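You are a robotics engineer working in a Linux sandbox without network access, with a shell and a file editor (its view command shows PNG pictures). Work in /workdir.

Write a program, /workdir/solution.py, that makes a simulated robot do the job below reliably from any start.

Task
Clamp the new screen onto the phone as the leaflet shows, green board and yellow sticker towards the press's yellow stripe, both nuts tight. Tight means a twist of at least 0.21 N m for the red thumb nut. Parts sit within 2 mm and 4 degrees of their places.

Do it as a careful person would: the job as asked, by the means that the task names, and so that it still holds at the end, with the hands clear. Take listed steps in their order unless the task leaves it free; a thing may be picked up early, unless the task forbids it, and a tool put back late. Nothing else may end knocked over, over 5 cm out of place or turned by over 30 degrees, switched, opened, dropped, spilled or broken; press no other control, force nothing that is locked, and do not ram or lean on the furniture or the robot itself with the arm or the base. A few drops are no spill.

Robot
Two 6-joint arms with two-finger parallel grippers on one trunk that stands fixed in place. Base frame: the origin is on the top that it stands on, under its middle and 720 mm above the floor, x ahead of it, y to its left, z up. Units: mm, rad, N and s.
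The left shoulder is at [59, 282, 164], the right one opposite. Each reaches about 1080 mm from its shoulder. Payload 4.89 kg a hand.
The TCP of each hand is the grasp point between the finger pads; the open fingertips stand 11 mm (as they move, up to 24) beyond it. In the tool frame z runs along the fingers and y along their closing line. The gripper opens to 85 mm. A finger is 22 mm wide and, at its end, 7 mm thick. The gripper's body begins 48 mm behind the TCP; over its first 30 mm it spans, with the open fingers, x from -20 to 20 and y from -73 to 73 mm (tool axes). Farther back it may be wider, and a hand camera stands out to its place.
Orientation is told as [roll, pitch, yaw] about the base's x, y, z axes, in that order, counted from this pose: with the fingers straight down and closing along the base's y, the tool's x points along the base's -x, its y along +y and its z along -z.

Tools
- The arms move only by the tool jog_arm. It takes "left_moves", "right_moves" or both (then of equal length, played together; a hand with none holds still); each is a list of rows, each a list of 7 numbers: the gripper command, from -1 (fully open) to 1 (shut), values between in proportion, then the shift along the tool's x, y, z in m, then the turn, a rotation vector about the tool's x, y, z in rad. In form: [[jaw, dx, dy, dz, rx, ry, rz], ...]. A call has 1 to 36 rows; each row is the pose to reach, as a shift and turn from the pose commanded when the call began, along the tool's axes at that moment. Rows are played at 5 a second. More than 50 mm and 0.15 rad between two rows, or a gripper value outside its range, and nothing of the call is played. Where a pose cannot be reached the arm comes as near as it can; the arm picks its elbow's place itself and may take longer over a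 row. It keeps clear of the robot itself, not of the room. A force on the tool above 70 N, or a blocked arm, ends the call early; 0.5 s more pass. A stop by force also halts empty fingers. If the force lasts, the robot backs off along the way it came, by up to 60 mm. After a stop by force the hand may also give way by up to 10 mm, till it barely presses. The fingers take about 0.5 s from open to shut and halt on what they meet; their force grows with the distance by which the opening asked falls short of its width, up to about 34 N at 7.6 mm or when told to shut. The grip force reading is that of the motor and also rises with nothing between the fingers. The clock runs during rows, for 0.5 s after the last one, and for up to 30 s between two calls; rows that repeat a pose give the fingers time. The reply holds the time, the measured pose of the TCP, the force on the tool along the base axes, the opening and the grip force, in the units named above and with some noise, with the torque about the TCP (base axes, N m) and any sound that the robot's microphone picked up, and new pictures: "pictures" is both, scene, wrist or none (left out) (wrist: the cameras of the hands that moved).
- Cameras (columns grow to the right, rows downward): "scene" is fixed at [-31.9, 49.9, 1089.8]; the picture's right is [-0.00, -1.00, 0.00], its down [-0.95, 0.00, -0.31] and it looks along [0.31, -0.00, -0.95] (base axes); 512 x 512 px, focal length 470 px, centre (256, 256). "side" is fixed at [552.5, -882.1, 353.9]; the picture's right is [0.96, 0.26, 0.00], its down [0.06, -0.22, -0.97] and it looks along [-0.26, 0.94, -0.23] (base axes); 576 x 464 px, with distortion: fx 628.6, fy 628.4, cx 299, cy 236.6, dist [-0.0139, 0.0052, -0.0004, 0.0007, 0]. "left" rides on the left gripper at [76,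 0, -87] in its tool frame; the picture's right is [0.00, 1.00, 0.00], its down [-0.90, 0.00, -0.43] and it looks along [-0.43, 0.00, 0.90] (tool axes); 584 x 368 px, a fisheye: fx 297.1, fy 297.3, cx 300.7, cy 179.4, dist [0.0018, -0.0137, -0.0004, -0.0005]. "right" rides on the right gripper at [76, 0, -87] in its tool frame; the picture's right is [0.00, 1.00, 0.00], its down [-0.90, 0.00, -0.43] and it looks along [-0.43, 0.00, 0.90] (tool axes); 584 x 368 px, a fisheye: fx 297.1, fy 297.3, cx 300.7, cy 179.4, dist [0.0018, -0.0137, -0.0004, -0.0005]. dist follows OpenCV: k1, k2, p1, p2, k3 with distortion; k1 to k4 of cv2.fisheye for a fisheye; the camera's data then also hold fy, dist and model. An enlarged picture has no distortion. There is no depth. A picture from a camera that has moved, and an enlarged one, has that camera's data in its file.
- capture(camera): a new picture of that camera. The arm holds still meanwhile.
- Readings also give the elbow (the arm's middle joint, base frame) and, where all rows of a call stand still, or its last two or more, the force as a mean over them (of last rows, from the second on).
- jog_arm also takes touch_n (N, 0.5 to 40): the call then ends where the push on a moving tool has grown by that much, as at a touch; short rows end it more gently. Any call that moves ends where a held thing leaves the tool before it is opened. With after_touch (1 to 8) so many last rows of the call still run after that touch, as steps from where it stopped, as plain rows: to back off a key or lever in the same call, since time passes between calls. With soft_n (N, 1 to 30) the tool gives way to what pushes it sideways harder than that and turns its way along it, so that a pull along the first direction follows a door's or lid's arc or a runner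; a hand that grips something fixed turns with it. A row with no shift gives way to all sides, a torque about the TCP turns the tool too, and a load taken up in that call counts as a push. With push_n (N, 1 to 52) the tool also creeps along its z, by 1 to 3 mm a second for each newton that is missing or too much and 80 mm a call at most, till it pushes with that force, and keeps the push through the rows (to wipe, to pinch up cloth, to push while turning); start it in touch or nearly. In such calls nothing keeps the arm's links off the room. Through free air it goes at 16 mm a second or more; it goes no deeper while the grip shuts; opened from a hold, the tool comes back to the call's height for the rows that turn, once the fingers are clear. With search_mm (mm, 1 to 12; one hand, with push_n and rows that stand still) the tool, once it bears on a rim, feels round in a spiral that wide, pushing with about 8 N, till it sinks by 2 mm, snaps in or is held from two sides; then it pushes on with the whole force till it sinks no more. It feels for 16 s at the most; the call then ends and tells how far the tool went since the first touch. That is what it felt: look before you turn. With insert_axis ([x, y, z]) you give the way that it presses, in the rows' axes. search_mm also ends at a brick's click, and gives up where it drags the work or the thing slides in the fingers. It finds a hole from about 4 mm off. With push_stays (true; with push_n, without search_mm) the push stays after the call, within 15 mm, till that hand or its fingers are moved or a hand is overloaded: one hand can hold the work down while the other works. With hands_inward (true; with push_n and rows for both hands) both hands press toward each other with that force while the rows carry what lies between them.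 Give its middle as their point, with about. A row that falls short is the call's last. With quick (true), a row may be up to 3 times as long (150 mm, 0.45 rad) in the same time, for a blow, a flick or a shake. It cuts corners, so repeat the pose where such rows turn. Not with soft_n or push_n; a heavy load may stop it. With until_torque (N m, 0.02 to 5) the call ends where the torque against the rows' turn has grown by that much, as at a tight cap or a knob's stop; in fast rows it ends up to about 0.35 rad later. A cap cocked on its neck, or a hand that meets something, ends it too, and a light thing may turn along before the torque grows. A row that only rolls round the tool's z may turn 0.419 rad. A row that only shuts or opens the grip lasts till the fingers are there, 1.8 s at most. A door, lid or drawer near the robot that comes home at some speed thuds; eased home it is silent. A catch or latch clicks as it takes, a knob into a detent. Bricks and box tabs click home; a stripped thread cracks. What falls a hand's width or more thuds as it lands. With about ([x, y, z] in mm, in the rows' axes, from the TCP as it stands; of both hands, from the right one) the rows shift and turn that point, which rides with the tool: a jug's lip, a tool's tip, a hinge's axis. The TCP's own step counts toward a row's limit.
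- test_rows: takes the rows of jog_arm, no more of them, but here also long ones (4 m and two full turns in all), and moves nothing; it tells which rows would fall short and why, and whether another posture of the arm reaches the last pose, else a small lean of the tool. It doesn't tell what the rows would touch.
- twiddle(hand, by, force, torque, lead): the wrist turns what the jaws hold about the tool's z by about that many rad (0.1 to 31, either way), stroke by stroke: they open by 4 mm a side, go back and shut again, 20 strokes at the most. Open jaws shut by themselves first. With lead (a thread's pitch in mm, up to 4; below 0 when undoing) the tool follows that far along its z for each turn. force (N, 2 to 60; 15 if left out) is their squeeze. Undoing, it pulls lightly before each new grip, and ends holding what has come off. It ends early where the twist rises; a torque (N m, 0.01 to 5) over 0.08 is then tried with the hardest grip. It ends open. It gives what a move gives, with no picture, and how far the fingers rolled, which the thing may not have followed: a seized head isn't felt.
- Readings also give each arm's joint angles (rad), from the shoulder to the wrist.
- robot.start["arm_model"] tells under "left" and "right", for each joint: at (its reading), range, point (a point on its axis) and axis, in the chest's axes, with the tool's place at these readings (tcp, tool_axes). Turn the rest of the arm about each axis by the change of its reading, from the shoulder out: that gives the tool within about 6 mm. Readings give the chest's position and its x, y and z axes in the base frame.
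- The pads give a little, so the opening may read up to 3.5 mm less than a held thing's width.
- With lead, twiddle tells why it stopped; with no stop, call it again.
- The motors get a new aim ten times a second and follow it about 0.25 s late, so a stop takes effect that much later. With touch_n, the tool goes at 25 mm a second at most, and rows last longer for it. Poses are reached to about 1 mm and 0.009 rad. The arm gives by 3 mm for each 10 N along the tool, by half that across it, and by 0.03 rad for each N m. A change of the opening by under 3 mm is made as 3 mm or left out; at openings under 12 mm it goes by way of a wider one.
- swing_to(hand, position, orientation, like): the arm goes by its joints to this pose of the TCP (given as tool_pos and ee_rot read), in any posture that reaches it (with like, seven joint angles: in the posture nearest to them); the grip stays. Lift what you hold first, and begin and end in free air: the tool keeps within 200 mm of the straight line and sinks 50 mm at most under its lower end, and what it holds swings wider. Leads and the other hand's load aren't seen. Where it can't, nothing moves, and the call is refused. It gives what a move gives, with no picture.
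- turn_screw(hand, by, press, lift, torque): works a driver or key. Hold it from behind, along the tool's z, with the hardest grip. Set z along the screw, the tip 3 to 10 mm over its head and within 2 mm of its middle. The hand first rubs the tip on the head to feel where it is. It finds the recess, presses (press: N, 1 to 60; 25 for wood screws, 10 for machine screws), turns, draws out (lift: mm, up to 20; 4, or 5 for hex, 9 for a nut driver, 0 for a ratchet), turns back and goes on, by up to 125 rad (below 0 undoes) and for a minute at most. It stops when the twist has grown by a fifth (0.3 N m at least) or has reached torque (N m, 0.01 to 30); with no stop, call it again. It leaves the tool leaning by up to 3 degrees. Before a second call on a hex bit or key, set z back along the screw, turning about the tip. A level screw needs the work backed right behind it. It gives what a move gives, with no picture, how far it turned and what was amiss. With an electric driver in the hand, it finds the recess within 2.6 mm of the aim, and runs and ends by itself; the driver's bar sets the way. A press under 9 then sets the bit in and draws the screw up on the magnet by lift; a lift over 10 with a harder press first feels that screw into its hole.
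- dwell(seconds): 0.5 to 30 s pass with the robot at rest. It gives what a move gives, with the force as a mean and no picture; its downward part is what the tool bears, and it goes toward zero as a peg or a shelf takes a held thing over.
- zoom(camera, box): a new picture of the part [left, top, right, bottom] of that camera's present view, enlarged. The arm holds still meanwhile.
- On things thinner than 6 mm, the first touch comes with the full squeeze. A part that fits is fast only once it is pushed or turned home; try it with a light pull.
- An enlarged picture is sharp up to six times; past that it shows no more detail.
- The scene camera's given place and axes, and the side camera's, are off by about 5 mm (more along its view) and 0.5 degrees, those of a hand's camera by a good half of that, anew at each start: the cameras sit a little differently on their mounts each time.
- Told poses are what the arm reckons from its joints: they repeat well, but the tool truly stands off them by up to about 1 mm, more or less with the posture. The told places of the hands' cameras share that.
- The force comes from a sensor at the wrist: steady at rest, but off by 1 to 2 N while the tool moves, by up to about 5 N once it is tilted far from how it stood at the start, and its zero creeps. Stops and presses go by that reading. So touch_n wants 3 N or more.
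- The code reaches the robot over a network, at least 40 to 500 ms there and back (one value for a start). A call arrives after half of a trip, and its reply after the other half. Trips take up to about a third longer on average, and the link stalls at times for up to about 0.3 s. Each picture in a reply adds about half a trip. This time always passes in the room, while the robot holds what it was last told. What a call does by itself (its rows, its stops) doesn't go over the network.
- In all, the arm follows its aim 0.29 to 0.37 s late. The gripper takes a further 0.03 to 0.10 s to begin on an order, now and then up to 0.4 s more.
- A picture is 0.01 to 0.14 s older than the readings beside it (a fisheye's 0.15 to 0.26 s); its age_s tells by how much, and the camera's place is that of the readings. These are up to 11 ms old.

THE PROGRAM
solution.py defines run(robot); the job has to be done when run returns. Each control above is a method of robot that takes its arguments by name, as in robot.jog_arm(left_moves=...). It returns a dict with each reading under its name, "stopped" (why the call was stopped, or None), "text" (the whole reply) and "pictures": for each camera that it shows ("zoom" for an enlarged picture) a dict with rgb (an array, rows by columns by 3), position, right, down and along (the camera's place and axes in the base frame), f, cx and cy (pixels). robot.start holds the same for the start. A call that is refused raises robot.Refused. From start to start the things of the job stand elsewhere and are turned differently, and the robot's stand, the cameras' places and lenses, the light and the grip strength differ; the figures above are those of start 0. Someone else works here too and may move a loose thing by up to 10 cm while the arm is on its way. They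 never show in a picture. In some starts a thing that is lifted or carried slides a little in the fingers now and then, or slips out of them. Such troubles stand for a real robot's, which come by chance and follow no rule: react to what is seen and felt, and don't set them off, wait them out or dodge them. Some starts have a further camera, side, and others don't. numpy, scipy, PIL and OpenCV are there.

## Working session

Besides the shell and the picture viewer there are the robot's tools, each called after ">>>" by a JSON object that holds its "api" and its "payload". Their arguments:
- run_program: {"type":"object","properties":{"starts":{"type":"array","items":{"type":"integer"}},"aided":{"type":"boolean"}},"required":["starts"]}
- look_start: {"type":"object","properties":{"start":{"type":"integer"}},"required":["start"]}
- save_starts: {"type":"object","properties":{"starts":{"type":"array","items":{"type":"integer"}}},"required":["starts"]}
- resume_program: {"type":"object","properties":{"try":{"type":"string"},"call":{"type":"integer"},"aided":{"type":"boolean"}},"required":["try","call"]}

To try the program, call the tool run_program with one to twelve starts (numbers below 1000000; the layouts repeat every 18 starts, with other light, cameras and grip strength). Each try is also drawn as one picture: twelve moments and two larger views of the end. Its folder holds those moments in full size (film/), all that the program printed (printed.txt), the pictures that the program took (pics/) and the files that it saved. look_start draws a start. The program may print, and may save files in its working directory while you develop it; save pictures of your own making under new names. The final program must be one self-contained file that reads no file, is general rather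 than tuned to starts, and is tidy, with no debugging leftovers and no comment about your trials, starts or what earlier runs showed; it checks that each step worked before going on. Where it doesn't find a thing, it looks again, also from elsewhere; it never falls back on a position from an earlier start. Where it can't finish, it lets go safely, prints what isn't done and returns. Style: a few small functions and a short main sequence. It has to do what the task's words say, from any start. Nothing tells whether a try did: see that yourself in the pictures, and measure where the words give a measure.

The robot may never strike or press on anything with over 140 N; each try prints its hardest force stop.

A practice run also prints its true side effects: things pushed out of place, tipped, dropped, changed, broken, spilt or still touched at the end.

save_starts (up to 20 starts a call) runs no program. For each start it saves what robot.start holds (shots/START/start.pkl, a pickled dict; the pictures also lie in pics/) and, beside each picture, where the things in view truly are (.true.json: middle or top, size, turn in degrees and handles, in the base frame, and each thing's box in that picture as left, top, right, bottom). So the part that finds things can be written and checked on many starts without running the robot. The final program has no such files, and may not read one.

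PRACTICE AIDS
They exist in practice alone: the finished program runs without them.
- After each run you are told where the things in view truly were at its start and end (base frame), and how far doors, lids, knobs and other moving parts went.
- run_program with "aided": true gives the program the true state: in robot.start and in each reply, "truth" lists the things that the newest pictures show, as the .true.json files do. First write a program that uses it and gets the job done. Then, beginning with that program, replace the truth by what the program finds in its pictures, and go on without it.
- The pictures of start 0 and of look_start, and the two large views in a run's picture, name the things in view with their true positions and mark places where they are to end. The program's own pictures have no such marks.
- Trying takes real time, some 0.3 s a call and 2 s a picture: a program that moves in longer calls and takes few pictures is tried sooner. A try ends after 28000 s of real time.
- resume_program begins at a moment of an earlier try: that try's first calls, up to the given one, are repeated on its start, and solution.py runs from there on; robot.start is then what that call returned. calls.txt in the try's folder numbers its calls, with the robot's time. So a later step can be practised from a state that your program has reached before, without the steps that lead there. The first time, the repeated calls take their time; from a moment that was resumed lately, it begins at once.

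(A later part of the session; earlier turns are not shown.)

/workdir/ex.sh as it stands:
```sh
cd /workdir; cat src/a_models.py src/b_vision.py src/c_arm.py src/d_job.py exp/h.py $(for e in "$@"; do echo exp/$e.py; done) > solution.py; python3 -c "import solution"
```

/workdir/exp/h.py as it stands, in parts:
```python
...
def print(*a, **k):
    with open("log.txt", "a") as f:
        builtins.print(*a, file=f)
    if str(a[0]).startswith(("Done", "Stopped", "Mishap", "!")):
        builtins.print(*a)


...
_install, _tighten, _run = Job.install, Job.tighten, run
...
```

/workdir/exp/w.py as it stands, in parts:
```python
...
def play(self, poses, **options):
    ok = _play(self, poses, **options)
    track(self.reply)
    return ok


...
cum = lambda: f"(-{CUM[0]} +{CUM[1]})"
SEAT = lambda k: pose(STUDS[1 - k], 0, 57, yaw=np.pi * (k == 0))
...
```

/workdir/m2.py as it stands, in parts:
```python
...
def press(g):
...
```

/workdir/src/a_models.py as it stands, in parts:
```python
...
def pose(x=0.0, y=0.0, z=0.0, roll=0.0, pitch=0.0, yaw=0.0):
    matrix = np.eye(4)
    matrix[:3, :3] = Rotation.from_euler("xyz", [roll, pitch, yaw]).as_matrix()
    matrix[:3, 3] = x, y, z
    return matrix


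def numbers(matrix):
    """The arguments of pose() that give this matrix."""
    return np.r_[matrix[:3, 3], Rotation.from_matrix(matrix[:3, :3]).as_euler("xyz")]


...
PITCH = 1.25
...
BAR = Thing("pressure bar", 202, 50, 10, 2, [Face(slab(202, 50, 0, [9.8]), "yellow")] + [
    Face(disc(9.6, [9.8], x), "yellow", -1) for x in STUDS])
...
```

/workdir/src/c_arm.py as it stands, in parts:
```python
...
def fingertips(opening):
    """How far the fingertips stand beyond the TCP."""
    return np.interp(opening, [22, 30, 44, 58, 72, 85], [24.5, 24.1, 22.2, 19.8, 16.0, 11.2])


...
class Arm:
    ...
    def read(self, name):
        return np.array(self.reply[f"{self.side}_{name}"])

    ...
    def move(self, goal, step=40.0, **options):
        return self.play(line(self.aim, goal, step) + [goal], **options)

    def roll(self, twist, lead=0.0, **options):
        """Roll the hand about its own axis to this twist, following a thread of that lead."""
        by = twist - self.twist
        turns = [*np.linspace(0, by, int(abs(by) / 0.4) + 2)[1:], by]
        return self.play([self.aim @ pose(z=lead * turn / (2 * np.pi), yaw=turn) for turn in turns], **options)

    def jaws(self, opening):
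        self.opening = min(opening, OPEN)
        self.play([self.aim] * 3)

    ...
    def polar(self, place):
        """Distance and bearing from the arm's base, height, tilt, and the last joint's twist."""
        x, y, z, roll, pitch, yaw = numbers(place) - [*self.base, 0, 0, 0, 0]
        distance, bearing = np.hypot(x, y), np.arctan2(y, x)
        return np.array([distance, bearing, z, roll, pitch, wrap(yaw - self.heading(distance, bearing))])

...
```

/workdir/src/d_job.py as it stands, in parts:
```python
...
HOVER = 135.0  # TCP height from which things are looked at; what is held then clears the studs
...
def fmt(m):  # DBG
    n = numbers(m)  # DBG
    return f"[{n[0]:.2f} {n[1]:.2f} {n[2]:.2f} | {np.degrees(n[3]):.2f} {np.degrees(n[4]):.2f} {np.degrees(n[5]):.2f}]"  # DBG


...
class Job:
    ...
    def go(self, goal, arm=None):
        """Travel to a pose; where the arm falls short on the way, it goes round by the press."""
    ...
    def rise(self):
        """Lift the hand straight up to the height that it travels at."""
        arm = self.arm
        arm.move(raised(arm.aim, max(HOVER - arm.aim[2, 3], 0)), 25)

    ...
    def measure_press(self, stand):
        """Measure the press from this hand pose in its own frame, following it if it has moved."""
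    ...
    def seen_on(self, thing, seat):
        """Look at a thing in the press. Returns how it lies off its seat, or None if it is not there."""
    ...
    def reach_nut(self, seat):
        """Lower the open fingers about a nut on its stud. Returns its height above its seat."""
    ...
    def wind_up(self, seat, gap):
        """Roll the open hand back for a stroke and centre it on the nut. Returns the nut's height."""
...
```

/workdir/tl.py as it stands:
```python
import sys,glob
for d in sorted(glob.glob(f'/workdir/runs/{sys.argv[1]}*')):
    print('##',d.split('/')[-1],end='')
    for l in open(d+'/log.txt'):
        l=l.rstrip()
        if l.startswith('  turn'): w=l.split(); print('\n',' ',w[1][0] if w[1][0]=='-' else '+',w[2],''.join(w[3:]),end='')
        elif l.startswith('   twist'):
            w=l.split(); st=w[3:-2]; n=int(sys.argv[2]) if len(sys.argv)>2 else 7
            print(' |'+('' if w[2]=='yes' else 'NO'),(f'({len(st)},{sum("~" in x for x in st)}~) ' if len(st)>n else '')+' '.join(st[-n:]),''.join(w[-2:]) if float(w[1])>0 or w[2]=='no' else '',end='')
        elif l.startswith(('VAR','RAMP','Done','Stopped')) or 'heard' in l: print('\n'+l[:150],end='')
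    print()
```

```bash
cd /workdir; grep -E "^X|twist|Stopped|STOP" runs/058*/log.txt | cut -c1-1220; tail -n +14 /tmp/spot.txt
```

```text
X go True [223.00 209.80 370.30 | 0.11 0.00 -0.52]
X go True True [221.50 96.00 134.40 | 0.23 0.00 -0.52]
X go True 0.7073140328468406
X nut [-0.16 0.40 0.19 | -0.01 0.01 0.00] 0.7314814814814815
X gripped (-2161 +2162)
X both 161:-2 162:-4 | 164:2 165:2 | 167:1 168:2 | 170:5 171:2 | 172:5 174:2 | 175:5 176:4 | 178:4 179:5 | 181:2 183:1 | 184:7 185:4 | 186:7 188:6 | 189:8 191:7~ | 192:-3 194:5 | 195:4 197:8 | 197:6 199:13 | 198:22 200:12 | 201:10 203:6 | 204:11 204:10 | 206:18 206:6~ | 209:13~ 208:13 | 212:8~ 209:8 | 214:25~ 210:-1 | 216:20 211:7~ | 219:33~ 212:6~ | 220:27~ 212:8~ | 222:16~ 212:6~ | 225:21~ 213:-8~ | 226:16 213:-5~ | 227:14~ 212:0 | 229:15~ 212:-7 | 229:16 210:-13~ | 230:15 211:12~ | 231:14~ 212:11 | 232:9~ 214:30 | 233:13~ 215:21~ | 234:4~ 217:27 | 234:13 218:24 | 234:10~ 219:21 | 234:0 220:19 | 234:-11 221:15 | 234:-16~ 222:10 | 232:-13~ 222:9 | 231:21~ 223:12~ | 231:27~ 223:5 | 234:34 224:7 | 235:23~ 223:-9 | 237:15~ 223:1 | 239:23~ 223:-10 | 240:20~ 222:-14~ | 241:33 222:-13 | 242:12~ 221:-10 | 244:21~ 222:19~ | 245:12~ 223:24~ | 246:22 225:19~ | 246:8~ 228:3 | 246:8~ 230:23~ | 246:14 232:24~ | 245:9 233:21~ | 245:-1~ 236:22 | 243:-4 238:9 | 242:-11 240:21
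X stack [('collar', [48.0, 57.0], 0), ('collar', [48.0, 57.0], 0), ('nut', [57.0, 72.0], 0), ('nut', [57.0, 72.0], 0)] [([214.0, 10.0, 43.0], -94.0)]
  STOP 652 jog_arm stopped in row 2 (right hand): the held thing left the tool; the commanded pose is now the measured one
   twist 0.35 no 5 10 15~ 9 14 16~ 10 17~ 13~ 7 3~ -12~ -13~ 18~ 28~ 25~ 18~ 31~ 29~ 32~ 21~ 19~ 24~ 20~ 26~ 25~ 29~ 30~ 29~ 30 20~ 21~ 17~ 18~ 0~ 8~ 14~ 12~ -2~ -1~ 0 -1 -2 -1 -2 [47, 315]
X visit - False (-2247 +2193)
   twist 0.35 no -3 8 7 13 22 18~ 23~ 25 24 22 21 16 13 13~ 9 7 0 -3 12 24 19 21 22~ 8~ 8 11 8 4 -4 -12~ 11 17~ 15 19~ 16 25~ 11 19 12 13 13 19 [123, 249]
X visit + False (-2153 +2259)
   twist 0.35 no 4 3 2 4 5 4 5 4 2 6 3 8 5 5 8 13 14 11 19 12~ 20 20 11 14 9 4 3 -13 12 8~ 25 18 22 19 21 19 [53, 326]
X visit - False (-2241 +2183)
   twist 0.35 no 9 8 12 19 19 18~ 14 19 20 20 27 14~ 19 13 12~ 9 0 -3 -4 -8 7 14~ 22 14 22~ 19 9 14~ 17 16~ 14~ 18 -6~ 19 10~ 9~ -9~ 16~ 4 11~ 8~ [164, 199]
X visit + False (-2148 +2316)
X stack [('collar', [48.0, 57.0], 1), ('collar', [47.0, 57.0], 1), ('nut', [57.0, 72.0], 0), ('nut', [56.0, 72.0], 0)] [([213.0, 21.0, 43.0], -94.0)]
7 3:0.64/0.49 4:0.96/0.46 | 1:0.51/0.00 1:0.80/0.00 | 3:0.88/0.36 3:0.91/0.42 |
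5 4:0.52/0.41 4:0.83/0.47 | 3:0.42/0.00 4:0.70/0.00 | 3:0.91/0.27 3:0.93/0.27 |
4 2:0.63/0.37 4:0.94/0.42 | 3:0.54/0.00 3:0.79/0.00 | 4:0.87/0.24 4:0.88/0.29 |
15 4:0.60/0.37 4:0.89/0.45 | 3:0.51/0.00 3:0.81/0.00 | 4:0.89/0.22 4:0.89/0.27 |
12 3:0.60/0.42 4:0.91/0.45 | 3:0.35/0.00 3:0.60/0.00 | 3:0.89/0.26 3:0.90/0.37 |
10 3:0.63/0.42 4:0.93/0.46 | 3:0.56/0.00 3:0.89/0.00 | 3:0.85/0.28 3:0.89/0.28 |
1 3:0.50/0.42 4:0.79/0.44 | 4:0.51/0.00 4:0.81/0.00 | 4:0.87/0.25 4:0.90/0.28 |
```

```bash
cd /workdir && for d in runs/041_start{4,5,7,9,10,15} runs/051_start* runs/056_start{37,43,51,69}; do echo "$(basename $d) $(grep -E '^  plan' $d/log.txt | tail -1 | awk '{print $2}') grip: $(grep -E '^  grip' $d/log.txt | tail -2 | sed 's/.*\] \([0-9.]*\) \([0-9.]*\) \[.*/\1 \2/' | tr '\n' ' ') tilde: $(grep twist $d/log.txt | grep -o '~' | wc -l) visits: $(grep -c '^  turn' $d/log.txt)"; done; python3 tl.py 056_start51 40;  python3 tl.py 056_start37 40
```

```text
041_start4 right grip: 28.0 33.8 28.8 33.1  tilde: 0 visits: 6
041_start5 right grip: 29.6 22.9 27.9 22.4  tilde: 0 visits: 6
041_start7 right grip: 30.0 23.0 30.0 22.8  tilde: 0 visits: 7
041_start9 right grip: 27.7 30.8 30.0 31.3  tilde: 0 visits: 6
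041_start10 right grip: 30.0 30.3 29.7 30.0  tilde: 0 visits: 6
041_start15 right grip: 29.4 20.4 29.4 21.4  tilde: 0 visits: 14
051_start19 right grip: 27.5 29.8 29.9 29.7  tilde: 4 visits: 28
051_start22 right grip: 30.1 36.7 29.0 37.1  tilde: 3 visits: 5
051_start25 right grip: 30.0 32.8 28.5 33.4  tilde: 0 visits: 28
051_start30 left grip: 29.0 23.9 30.0 23.6  tilde: 0 visits: 6
051_start32 left grip: 27.6 29.1 27.6 28.4  tilde: 16 visits: 9
051_start33 right grip: 29.6 39.8 29.6 40.1  tilde: 0 visits: 10
056_start37 left grip: 30.0 42.7 29.6 42.9  tilde: 0 visits: 6
056_start43 right grip: 27.6 31.7 30.0 31.7  tilde: 1 visits: 6
056_start51 right grip: 29.6 22.2 29.6 21.6  tilde: 0 visits: 6
056_start69 right grip: 29.3 23.0 30.0 23.0  tilde: 12 visits: 7
## 056_start51
   - 0.94 [88,3] |NO 2 3 2 2 3 4 2 3 2 3 2 2 1 3 2 3 [357,3]
   + 0.74 [357,3] |NO 1 0 3 2 -1 0 1 1 2 -4 4 4 4 3 2 3 [357,280]
   - 0.54 [357,280] | 6 2 6 5 13 14 14 29 25 24 28 27 34 34 37 [299,280] | -20 -38  | 39 [299,280]
   + 0.14 [299,280] | 13 11 19 14 18 18 26 25 30 34 43 [299,246] | -18 -36  | 41 [299,245]
   - 0.15 [299,245] | -1 -6 37 [299,245] | -22  | 39 [297,245]
   + 0.48 [297,245] | 30 27 25 19 19 18 18 9 3 -3 18 34 52 [297,242] | -18 -32  | 40 [297,243]
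Done: the screen is clamped and both nuts are tight.
## 056_start37
   - 0.15 [34,318] |NO 3 3 2 3 1 3 3 2 1 3 3 3 2 3 3 3 [302,318]
   + 0.37 [302,318] |NO 3 3 2 2 4 3 3 2 3 2 2 0 6 6 7 6 [302,227]
   - -0.23 [302,227] | 10 10 15 20 15 18 17 22 26 27 20 27 33 32 25 40 [257,227] | -31  | 42 [254,227]
   + -0.17 [254,227] | 9 6 7 11 22 25 36 [254,196] | -28  | 32 40 [254,191]
   - -0.54 [254,191] | 48 [254,191] | -32  | 49 [251,191]
   + -0.09 [251,191] | 52 [251,189] | -6 4 -23  | 50 [251,185]
Done: the screen is clamped and both nuts are tight.
```

```bash
cd /workdir && cat > exp/v.py <<'E'

STATE, SIDE, CUM0 = "/workdir/runs/056_start69/state_9.pkl", "right", 2161


def watch(job, name, n=8):
    arm = job.arm
    F = []
    for _ in range(n):
        arm.play([arm.aim]); F.append(np.r_[arm.read("contact_force"), arm.read("torque")[2] * 100])
    b = [(e["centre"][:2], e["yaw"]) for e in arm.reply["truth"] if "bar" in e["name"]]
    print("X", name, cum(), np.mean(F, 0).round(1), np.std(F, 0).round(1), b, arm.read("gripper_width"))


def experiment(job):
    arm = job.arm
    job.wind_up(SEAT(0), job.reach_nut(SEAT(0)))
    watch(job, "open")
    for _ in range(7):
        arm.jaws(0)
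        watch(job, "grip")
        arm.roll(arm.twist - 0.3, PITCH)
        watch(job, "turned")
        arm.jaws(42)
        watch(job, "open")
E
bash ex.sh w v
```

```text
(no output)
```

>>> {"api": "resume_program", "payload": {"try": "056_start69", "call": 562, "aided": true}}

```text
start 69: the program ran to its end; ended at 1348 s after 208 calls; force stops 0; side effects: none; picture: runs/059_start69/film.png
truly, at the start (base frame, mm): red press pad middle [210.0, 303.0, 3.0], turned -73.0 degrees; white phone body middle [381.0, 252.0, 4.0], turned -22.0 degrees; new phone screen middle [419.0, -8.0, 10.0], turned -96.0 degrees; blue press pad middle [147.0, -187.0, 3.0], turned 90.0 degrees; gold pressure bar middle [325.0, 61.0, 5.0], turned -91.0 degrees; white collar middle [136.0, 71.0, 5.0], turned -17.0 degrees; white collar middle [403.0, -213.0, 5.0], turned 106.0 degrees; red thumb nut middle [405.0, 100.0, 8.0], turned 127.0 degrees; red thumb nut middle [327.0, -115.0, 8.0], turned 65.0 degrees; screen press leaflet middle [574.0, 10.0, 133.0], turned -90.0 degrees; small white monitor middle [455.0, -435.0, 43.0], turned -90.0 degrees; black thumb nut middle [373.0, -330.0, 8.0], turned -90.0 degrees; screen rest middle [419.0, -8.0, 4.0], turned -96.0 degrees; monitor rest middle [455.0, -435.0, 9.0], turned -90.0 degrees; short orange spacer middle [380.0, -407.0, 10.0], turned -90.0 degrees; black thumb nut middle [315.0, -330.0, 8.0], turned -90.0 degrees
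truly, at the end (base frame, mm): red press pad middle [222.0, 5.0, 19.0], turned -91.0 degrees; white phone body middle [221.0, 5.0, 26.0], turned -91.0 degrees; new phone screen middle [222.0, 5.0, 30.0], turned -91.0 degrees; blue press pad middle [221.0, 5.0, 35.0], turned 89.0 degrees; gold pressure bar middle [221.0, 5.0, 43.0], turned -91.0 degrees; white collar middle [220.0, -80.0, 52.0], turned 158.0 degrees; white collar middle [222.0, 91.0, 53.0], turned 179.0 degrees; red thumb nut middle [220.0, -81.0, 64.0], turned -60.0 degrees; red thumb nut middle [222.0, 91.0, 65.0], turned -64.0 degrees; screen press middle [221.0, 5.0, 37.0], turned -91.0 degrees; screen rest middle [419.0, -8.0, 4.0], turned -96.0 degrees; gold board clamp middle [200.0, -330.0, 4.0], turned -90.0 degrees; gold board clamp middle [255.0, -330.0, 4.0], turned -90.0 degrees; black thumb nut middle [315.0, -330.0, 8.0], turned -90.0 degrees; black thumb nut middle [373.0, -330.0, 8.0], turned -90.0 degrees; screen press leaflet middle [574.0, 10.0, 133.0], turned -90.0 degrees
```

```bash
cd /workdir; grep -E "^X|twist|Stopped|STOP" runs/059*/log.txt | cut -c1-220
```

```text
X open (-2161 +2161) [-0.5 -1.2  0.2 -1. ] [0.1 0.1 0.1 0.5] [([220.0, 9.0], -91.0)] 42.0
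X grip (-2160 +2161) [-1.4  1.6  0.9 -0.2] [0.3 0.5 0.5 2.4] [([220.0, 9.0], -91.0)] 27.6
X turned (-2177 +2161) [ 0.2 -0.8  0.4 -1.6] [0.4 0.4 0.1 1. ] [([220.0, 9.0], -91.0)] 27.6
X open (-2177 +2161) [ 0.  -1.2  0.4 -1.1] [0.1 0.1 0.1 0.6] [([220.0, 9.0], -91.0)] 42.0
X grip (-2177 +2161) [ 0.  -1.8  0.7 -1.2] [0.3 0.4 0.3 1.5] [([220.0, 9.0], -91.0)] 27.6
X turned (-2194 +2161) [-0.1 -2.3  1.5 -1.4] [0.8 0.9 1.8 3.8] [([220.0, 9.0], -91.0)] 27.6
X open (-2194 +2161) [ 0.3 -1.7  0.1 -1.8] [0.1 0.1 0.1 0.4] [([220.0, 9.0], -91.0)] 42.0
X grip (-2194 +2161) [ 0.4 -1.4  0.5 -1.5] [1.  0.8 0.6 2.3] [([220.0, 9.0], -91.0)] 27.6
X turned (-2211 +2158) [-0.6 -2.2  3.6 -1.8] [1.6 1.7 2.8 2.9] [([220.0, 9.0], -91.0)] 27.6
X open (-2210 +2157) [ 0.2 -1.4  0.1 -0.6] [0.1 0.1 0.1 0.9] [([220.0, 9.0], -91.0)] 42.0
X grip (-2210 +2156) [-2.2 -3.   1.6  2.8] [0.8 1.1 2.  3.2] [([220.0, 9.0], -91.0)] 27.6
X turned (-2227 +2144) [-3.  -7.7  4.2  4.8] [2.  1.7 3.8 3.2] [([220.0, 9.0], -91.0)] 27.6
X open (-2226 +2142) [-0.  -1.4  0.1 -1.5] [0.1 0.1 0.1 0.5] [([220.0, 9.0], -91.0)] 42.0
X grip (-2227 +2136) [-3.4 -5.1  3.2  6. ] [2.3 2.8 4.2 6.3] [([220.0, 8.0], -91.0)] 27.6
X turned (-2245 +2125) [-0.7 -4.7 -1.4  2.2] [2.2 3.2 5.9 5.4] [([221.0, 8.0], -91.0)] 27.6
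X open (-2244 +2121) [ 0.3 -1.2  0.  -1.4] [0.1 0.2 0.1 0.5] [([221.0, 8.0], -91.0)] 42.0
X grip (-2246 +2119) [-2.3 -6.4  3.8  0.1] [3.1 3.1 6.8 3.2] [([221.0, 7.0], -90.0)] 27.6
X turned (-2263 +2122) [-3.4 -6.7  1.4  1.6] [3.  3.  9.4 8. ] [([221.0, 6.0], -90.0)] 27.6
X open (-2263 +2122) [ 0.2 -1.5  0.3 -1.5] [0.1 0.1 0.1 0.5] [([221.0, 6.0], -90.0)] 42.0
X grip (-2262 +2121) [-0.1 -1.9  0.6 -1.9] [0.7 1.1 0.7 5. ] [([221.0, 5.0], -91.0)] 27.6
X turned (-2263 +2122) [-0.1 -2.  -7.2 13.2] [0.8 0.4 0.6 5.4] [([221.0, 5.0], -91.0)] 29.5
X open (-2263 +2122) [ 0.1 -1.7 -0.4 -2.2] [0.1 0.1 0.1 0.7] [([221.0, 5.0], -91.0)] 42.7
X stack [('collar', [48.0, 57.0], 0), ('collar', [48.0, 57.0], 0), ('nut', [57.0, 72.0], 0), ('nut', [57.0, 72.0], 0)] [([221.0, 5.0, 43.0], -91.0)]
```

```bash
cd /workdir && python3 - <<'E'
import re,glob
for d in ['041_start4','041_start5','041_start7','041_start9','041_start10','056_start37','056_start43','056_start51','051_start30','051_start25','','041_start15','056_start69','051_start19','051_start22','051_start32','051_start33']:
    if not d: print(); continue
    t=open(f'/workdir/runs/{d}/log.txt').read().split('=====')[1:]
    out=[]
    for sec in t[4:7]:
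        m=re.findall(r'seated \[(\S+) (\S+) (\S+) \| \S+ \S+ (\S+)\]',sec); out.append(','.join(m[-1][:2]+m[-1][3:]) if m else '-')
    print(d,out)
E
```

```text
041_start4 ['-0.11,0.37,-0.03', '-0.78,0.30,-0.01', '-0.27,-0.30,0.01']
041_start5 ['-0.43,0.52,0.12', '-0.23,-0.18,0.00', '-0.32,-0.15,0.00']
041_start7 ['-0.27,0.20,-0.10', '-0.11,-0.13,0.00', '-0.55,-0.06,0.00']
041_start9 ['-0.52,0.08,0.23', '-0.28,0.17,-0.00', '0.01,0.00,-0.00']
041_start10 ['0.44,0.41,-0.07', '0.15,0.34,0.00', '-0.48,0.19,-0.00']
056_start37 ['0.03,-0.14,-0.01', '-0.45,-0.12,0.00', '-0.66,0.10,-0.00']
056_start43 ['0.18,0.49,0.04', '-0.35,0.10,0.00', '-0.32,-0.14,0.00']
056_start51 ['1.69,-0.16,-0.12', '-0.30,-0.48,0.00', '-0.43,0.03,0.00']
051_start30 ['-0.70,-0.23,0.02', '-0.43,-0.39,0.00', '-0.67,-0.07,0.00']
051_start25 ['0.06,0.69,0.03', '-0.17,0.09,0.00', '-0.44,0.06,0.00']

041_start15 ['-0.86,-0.09,0.34', '-0.03,-0.04,0.00', '-0.54,0.11,-0.00']
056_start69 ['-0.66,0.56,-0.12', '-0.52,-0.10,-0.00', '-0.53,-0.00,0.00']
051_start19 ['0.41,0.83,0.06', '-0.34,-0.09,-0.00', '-0.41,0.03,-0.00']
051_start22 ['1.11,0.14,0.07', '-0.68,-0.22,0.00', '-0.05,0.45,0.00']
051_start32 ['1.65,-0.25,-0.20', '-0.01,-0.51,0.00', '-0.33,0.32,-0.00']
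051_start33 ['-0.72,0.22,-0.09', '-0.19,-0.64,0.00', '-0.56,0.18,-0.00']
```

```bash
cd /workdir && cat > exp/bar.py <<'E'


def scan(job, axis, step, limit):
    arm = job.arm
    def wrench():
        R = job.press[:3, :3].T
        return np.r_[R @ arm.read("contact_force"), R @ arm.read("torque")]
    def to(v):
        d = np.zeros(6); d[axis] = v
        arm.play([base @ (inv(rel) @ pose(*d) @ rel)] * 2)
    base = arm.aim; rel = pose(yaw=numbers(inv(job.press) @ base)[5])
    ends, v = [], 0
    for way in (1, -1):
        log = []
        for _ in range(30):
            v += way * step; to(v)
            f = -way * (wrench() - job.zero)[axis]
            log.append(f"{v * (57.3 if axis == 5 else 1):.1f}:{f * (100 if axis == 5 else 1):.1f}")
            if f > limit: break
        ends.append(v)
        print("X scan", axis, " ".join(log))
    return ends, to


def grip_bar(job):
    arm = job.arm
    arm.opening = 64
    yaw = min((0, np.pi), key=lambda y: abs(arm.polar(job.press @ pose(yaw=y))[5]))
    job.go(job.press @ pose(0, 0, HOVER, yaw=yaw))
    job.measure_press(pose(0, 0, HOVER, yaw=yaw))
    arm.move(job.press @ pose(0, 0, 40 + fingertips(50), yaw=yaw), 5, touch_n=8)
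    arm.jaws(64)
    R = job.press[:3, :3].T
    job.zero = np.r_[R @ arm.read("contact_force"), R @ arm.read("torque")]
    arm.jaws(0)
    print("X gripped", arm.read("gripper_width"), arm.read("contact_force"))
E
cat > exp/v.py <<'E'

STATE, SIDE, CUM0 = "/workdir/runs/056_start69/state_9.pkl", "right", 2070


def experiment(job):
    grip_bar(job)
    for axis, step, limit in ((1, 0.25, 5), (5, 0.003, 0.35), (0, 0.25, 5), (1, 0.25, 5)):
        ends, to = scan(job, axis, step, limit)
        to(np.mean(ends))
    job.arm.jaws(64); job.rise()
    print("X bar", fmt(job.seen_on(BAR, pose(z=38))))
    _tighten(job)
E
bash ex.sh w bar v
```

```text
(no output)
```

>>> {"api": "resume_program", "payload": {"try": "056_start69", "call": 501, "aided": true}}

```text
start 69: the program ran to its end; ended at 2689 s after 1203 calls; force stops 0; side effects: none; picture: runs/060_start69/film.png
truly, at the start (base frame, mm): red press pad middle [210.0, 303.0, 3.0], turned -73.0 degrees; white phone body middle [381.0, 252.0, 4.0], turned -22.0 degrees; new phone screen middle [419.0, -8.0, 10.0], turned -96.0 degrees; blue press pad middle [147.0, -187.0, 3.0], turned 90.0 degrees; gold pressure bar middle [325.0, 61.0, 5.0], turned -91.0 degrees; white collar middle [136.0, 71.0, 5.0], turned -17.0 degrees; white collar middle [403.0, -213.0, 5.0], turned 106.0 degrees; red thumb nut middle [405.0, 100.0, 8.0], turned 127.0 degrees; red thumb nut middle [327.0, -115.0, 8.0], turned 65.0 degrees; screen press leaflet middle [574.0, 10.0, 133.0], turned -90.0 degrees; small white monitor middle [455.0, -435.0, 43.0], turned -90.0 degrees; black thumb nut middle [373.0, -330.0, 8.0], turned -90.0 degrees; screen rest middle [419.0, -8.0, 4.0], turned -96.0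 degrees; monitor rest middle [455.0, -435.0, 9.0], turned -90.0 degrees; short orange spacer middle [380.0, -407.0, 10.0], turned -90.0 degrees; black thumb nut middle [315.0, -330.0, 8.0], turned -90.0 degrees
truly, at the end (base frame, mm): red press pad middle [171.0, 1.0, 19.0], turned -120.0 degrees; white phone body middle [171.0, 1.0, 26.0], turned -120.0 degrees; new phone screen middle [171.0, 1.0, 30.0], turned -120.0 degrees; blue press pad middle [171.0, 1.0, 35.0], turned 61.0 degrees; gold pressure bar middle [171.0, 1.0, 43.0], turned -121.0 degrees; white collar middle [127.0, -72.0, 52.0], turned 129.0 degrees; white collar middle [214.0, 76.0, 52.0], turned 146.0 degrees; red thumb nut middle [127.0, -73.0, 64.0], turned -72.0 degrees; red thumb nut middle [214.0, 75.0, 64.0], turned 170.0 degrees; screen press middle [171.0, 1.0, 37.0], turned -120.0 degrees; screen rest middle [419.0, -8.0, 4.0], turned -96.0 degrees; gold board clamp middle [255.0, -330.0, 4.0], turned -90.0 degrees; gold board clamp middle [200.0, -330.0, 4.0], turned -90.0 degrees; black thumb nut middle [315.0, -330.0, 8.0], turned -90.0 degrees; screen press leaflet middle [574.0, 10.0, 133.0], turned -90.0 degrees; black thumb nut middle [373.0, -330.0, 8.0], turned -90.0 degrees
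Stopped the right arm could not get through
```

```bash
cd /workdir; grep -E "^X|twist|Stopped|STOP" runs/060*/log.txt | cut -c1-260
```

```text
X gripped 49.9 [-0.8 -1.1  2.5]
X scan 1 0.2:-0.2 0.5:-0.1 0.8:-0.1 1.0:1.6 1.2:1.2 1.5:3.4 1.8:6.8
X scan 1 1.5:-6.6 1.2:-9.4 1.0:-9.7 0.8:-6.7 0.5:-6.4 0.2:-6.1 0.0:-6.3 -0.2:-2.6 -0.5:-0.5 -0.8:1.3 -1.0:0.7 -1.2:1.5 -1.5:1.1 -1.8:3.0 -2.0:6.1
X scan 5 0.2:-3.0 0.3:17.0 0.5:27.0 0.7:27.0 0.9:27.0 1.0:30.0 1.2:50.0
X scan 5 1.0:-46.0 0.9:-41.0 0.7:-50.0 0.5:-28.0 0.3:-9.0 0.2:-12.0 0.0:20.0 -0.2:23.0 -0.3:35.0 -0.5:29.0 -0.7:46.0
X scan 0 0.2:0.0 0.5:-0.1 0.8:0.9 1.0:0.3 1.2:3.5 1.5:1.1 1.8:3.8 2.0:2.5 2.2:3.8 2.5:6.9
X scan 0 2.2:-10.7 2.0:-10.7 1.8:-10.4 1.5:-9.9 1.2:-5.9 1.0:-5.7 0.8:-6.3 0.5:-2.2 0.2:0.2 0.0:1.7 -0.2:1.1 -0.5:2.6 -0.8:2.2 -1.0:5.1
X scan 1 0.2:0.2 0.5:-0.1 0.8:0.9 1.0:1.1 1.2:0.9 1.5:2.7 1.8:3.3 2.0:4.6 2.2:4.7 2.5:7.5
X scan 1 2.2:-7.7 2.0:-7.6 1.8:-7.7 1.5:-7.6 1.2:-5.0 1.0:-5.0 0.8:-4.9 0.5:-1.2 0.2:0.7 0.0:-0.2 -0.2:1.1 -0.5:0.2 -0.8:2.9 -1.0:2.4 -1.2:6.3
X bar [-0.52 -0.65 -0.38 | 0.02 -0.20 0.04]
   twist 0.35 no 3 3 4 5 4 5 4 3 4 4 6 4 3 4 5 3 [133, 80]
X visit - False (-2161 +2069)
   twist 0.35 no 2 2 1 3 2 4 3 3 2 2 3 4 4 4 3 6 [133, 349]
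X visit + False (-2161 +2160)
   twist 0.35 yes 5 5 5 6 6 7 11 2 6~ 7 9 5 6 4 3 10 20 13 10 13~ 13 -1~ 7~ 13 31 35 [3, 23]
   twist -0.2 yes 9 9 17 -13 -44 [3, 23]
   twist 0.35 no 31 29~ 32 31 27 25 32 15 14 -5 8~ 16 17~ 22~ 16~ 24~ -9~ [3, 23]
X visit - False (-2291 +2125)
   twist 0.35 no 17 23 21 22 24 25 24 30 26 21 25 26 28 23 24 28 32 4 3~ 11 9 16 19 18 10 14 20 19 22 16 22 20~ 16~ 21 13~ 23 20 7 24 20 18~ 28 24~ 23~ 21~ 21 14 19 23~ 17 18~ 19 13 16 11 2~ 2 [119, 230]
X visit + False (-2160 +2272)
   twist 0.35 no 1 3 4 2 3 2 2 3 1 4 5 2 10 6~ 6 11 7 8 6 8~ 25 17 16 17 17 21~ 17~ 32 20 16 27~ 18 23 19 22~ 22 16 21 14 13 1 1 [39, 327]
X visit - False (-2254 +2182)
   twist 0.35 no -16 8 8 18 22~ 24 14 24 22 23 21 19 17 27 14 11~ 6~ 3 -2 -8 7 18 26 24 20 24~ 16 9 6 2 4~ -8 -13 30~ 27 23 23 23 17 17~ 9 5 3 -3 -7 [53, 287]
X visit + False (-2239 +2218)
  STOP 975 jog_arm stopped in row 2 (right hand): the held thing left the tool; the commanded pose is now the measured one
   twist 0.35 no 20 20~ 22 17 18 12 15 6 -5 -4 -8 -11~ 19~ 20~ 23~ 21 24~ 26~ 34~ 24~ 26~ 26~ 21 20~ 31~ 8~ 11~ 15~ 33~ 0~ 3~ 1 0 -2 -1 -1 4 4~ 4~ 1 -1 0 -2 -2 [45, 318]
X visit - False (-2247 +2190)
   twist 0.35 no 16 8 2 -1 -1 -1 13 24~ 16 28 18 28 21 21~ 16~ 16 17 11 15 11 -1 3 -3 5 26 21 23 22 24~ 20 19 15 5 2 -2~ -6 3 33 28 23 32 12 7 10 -4 [49, 291]
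X visit + False (-2245 +2218)
   twist 0.35 yes -2 -8 -18 10~ 20 25~ 13 9 7~ 1~ -7 -8 8 28~ 29 25 22~ 17 16~ 23 17 6 1 -6~ -13 20 16~ 35 [48, 292]
   twist -0.2 yes 11~ -1~ -9~ -27 [50, 292]
   twist 0.35 yes 36~ [49, 292]
X visit - False (-2245 +2217)
   twist 0.35 yes -10 30 27 24 27 23 25 15 26 15 13 6 1 -7 -6 38 [50, 290]
   twist -0.2 yes 1 -24 [50, 291]
   twist 0.35 no 27 33~ 19~ 16 15~ 20 23 9 5 1 -4~ -6 31 [51, 290]
X visit + False (-2244 +2219)
   twist 0.35 no 0 -3 -16 13 30 31 32 20 15 10 18 3 -3 -9~ -15 21~ 31 26 27~ 21 25 13 13~ 2 -9~ -13~ -3 29 23 22 16 18~ 15~ 14 11 -2 -2 -15 34 31~ 23~ 19~ 14 20 10 [49, 291]
X visit - False (-2245 +2218)
   twist 0.35 yes -5 -13 30 25 27 24 24~ 16 19 13 2~ -4 -5~ -8 25 32 34 28 28~ 19~ 22~ 16 12 1 -3~ -8~ -24~ 21 33~ 27 25 34~ 15 11 7 1 -4 -4 -21~ 33~ 35 [50, 286]
   twist -0.2 yes 11 0 -14 -13 -15 -24 [51, 292]
   twist 0.35 no 30 32~ 32 22 20 21 18 10~ 11~ 2 -2 -18 18 [51, 291]
X visit + False (-2242 +2218)
   twist 0.35 yes 4 -2 -14~ 7~ 27 23~ 24~ 19 10~ 11 10~ 1~ -3~ -9~ 32~ 48~ [51, 291]
   twist -0.2 yes -4 -30 [52, 292]
   twist 0.35 yes 31 33~ 23~ 34~ 36~ [50, 291]
X visit - False (-2244 +2218)
   twist 0.35 yes -7 -12 19 36 [51, 291]
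   twist -0.2 yes -14 -15 -11 -12 -21~ [52, 297]
   twist 0.35 no 31 32 24~ 17 17 16 21 19 16 13 -2 1 -8 -5 [52, 294]
X visit + False (-2242 +2215)
   twist 0.35 yes 1~ -1~ -12 -10 27 35~ [52, 295]
   twist -0.2 yes -3 -23~ [53, 295]
   twist 0.35 no 26 24 25 22 16~ 12 9 0 -4 -11 2 33 [51, 294]
X visit - False (-2243 +2215)
   twist 0.35 yes -13~ -22 42~ [51, 295]
   twist -0.2 yes -16 -12 -12 -18 -12~ -25 [52, 302]
   twist 0.35 yes 23 40 [52, 300]
X visit + True (-2242 +2209)
   twist 0.35 yes 6 -2 -7 -8 2~ 31~ 38 [52, 301]
   twist -0.2 yes 17 5 -12 -27 [53, 302]
   twist 0.35 no 27 28 25 21 18 27 10~ 7~ 4 0 -14 13 [51, 303]
X visit - False (-2243 +2206)
   twist 0.35 yes 27 18 29 37 [52, 302]
   twist -0.2 yes 15~ -18 -26~ [52, 304]
   twist 0.35 yes 28~ 30 38 [52, 299]
X visit + True (-2241 +2211)
   twist 0.35 no 7~ 4 -8 -14~ -1 30 21~ 20 20 24 18~ 11 11 -7 -3~ -13 9 30 28 19 20 11 14~ 4 -5 -14~ 0 34 26 21~ 21 17 16 13~ 11~ 5 -11~ -10 24 28 24~ 27 20 19~ [48, 305]
X visit - False (-2246 +2204)
   twist 0.35 no 20 17~ 21~ 23~ 25 25 21 25 19 19~ 15 9 8 -1 -3 -9 3 19 22 19 18 20 14~ 9 5 -6 -10 -14 19 29~ 25 21 23 13~ 14~ 3 -3~ -7 -13 14 30 24~ 16 18 10~ 4 [50, 290]
X visit + False (-2244 +2219)
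   twist 0.35 no 6~ 8 5 -4 -12 1 26~ 28 24 19 21~ 15~ 13 10 8~ -2 -14 24 30 31~ 21 18~ 18 20 24 11 5~ -7 -11 -18~ 24~ 29~ 23~ 28 19~ 13 15~ 1~ -3 -4 -8 -2 28 26~ [47, 291]
X visit - False (-2246 +2218)
   twist 0.35 yes -2 -14 -16 10 36 [48, 290]
   twist -0.2 yes 9 -3 -14 -17 -31 [48, 293]
   twist 0.35 no 32 26 25 23 21 15~ 14 6 5~ 3 -6 -9 [49, 291]
X visit + False (-2245 +2218)
Stopped the right arm could not get through
X stack [('collar', [48.0, 57.0], 0), ('collar', [48.0, 57.0], 0), ('nut', [57.0, 72.0], 0), ('nut', [57.0, 72.0], 0)] [([171.0, 1.0, 43.0], -121.0)]
```

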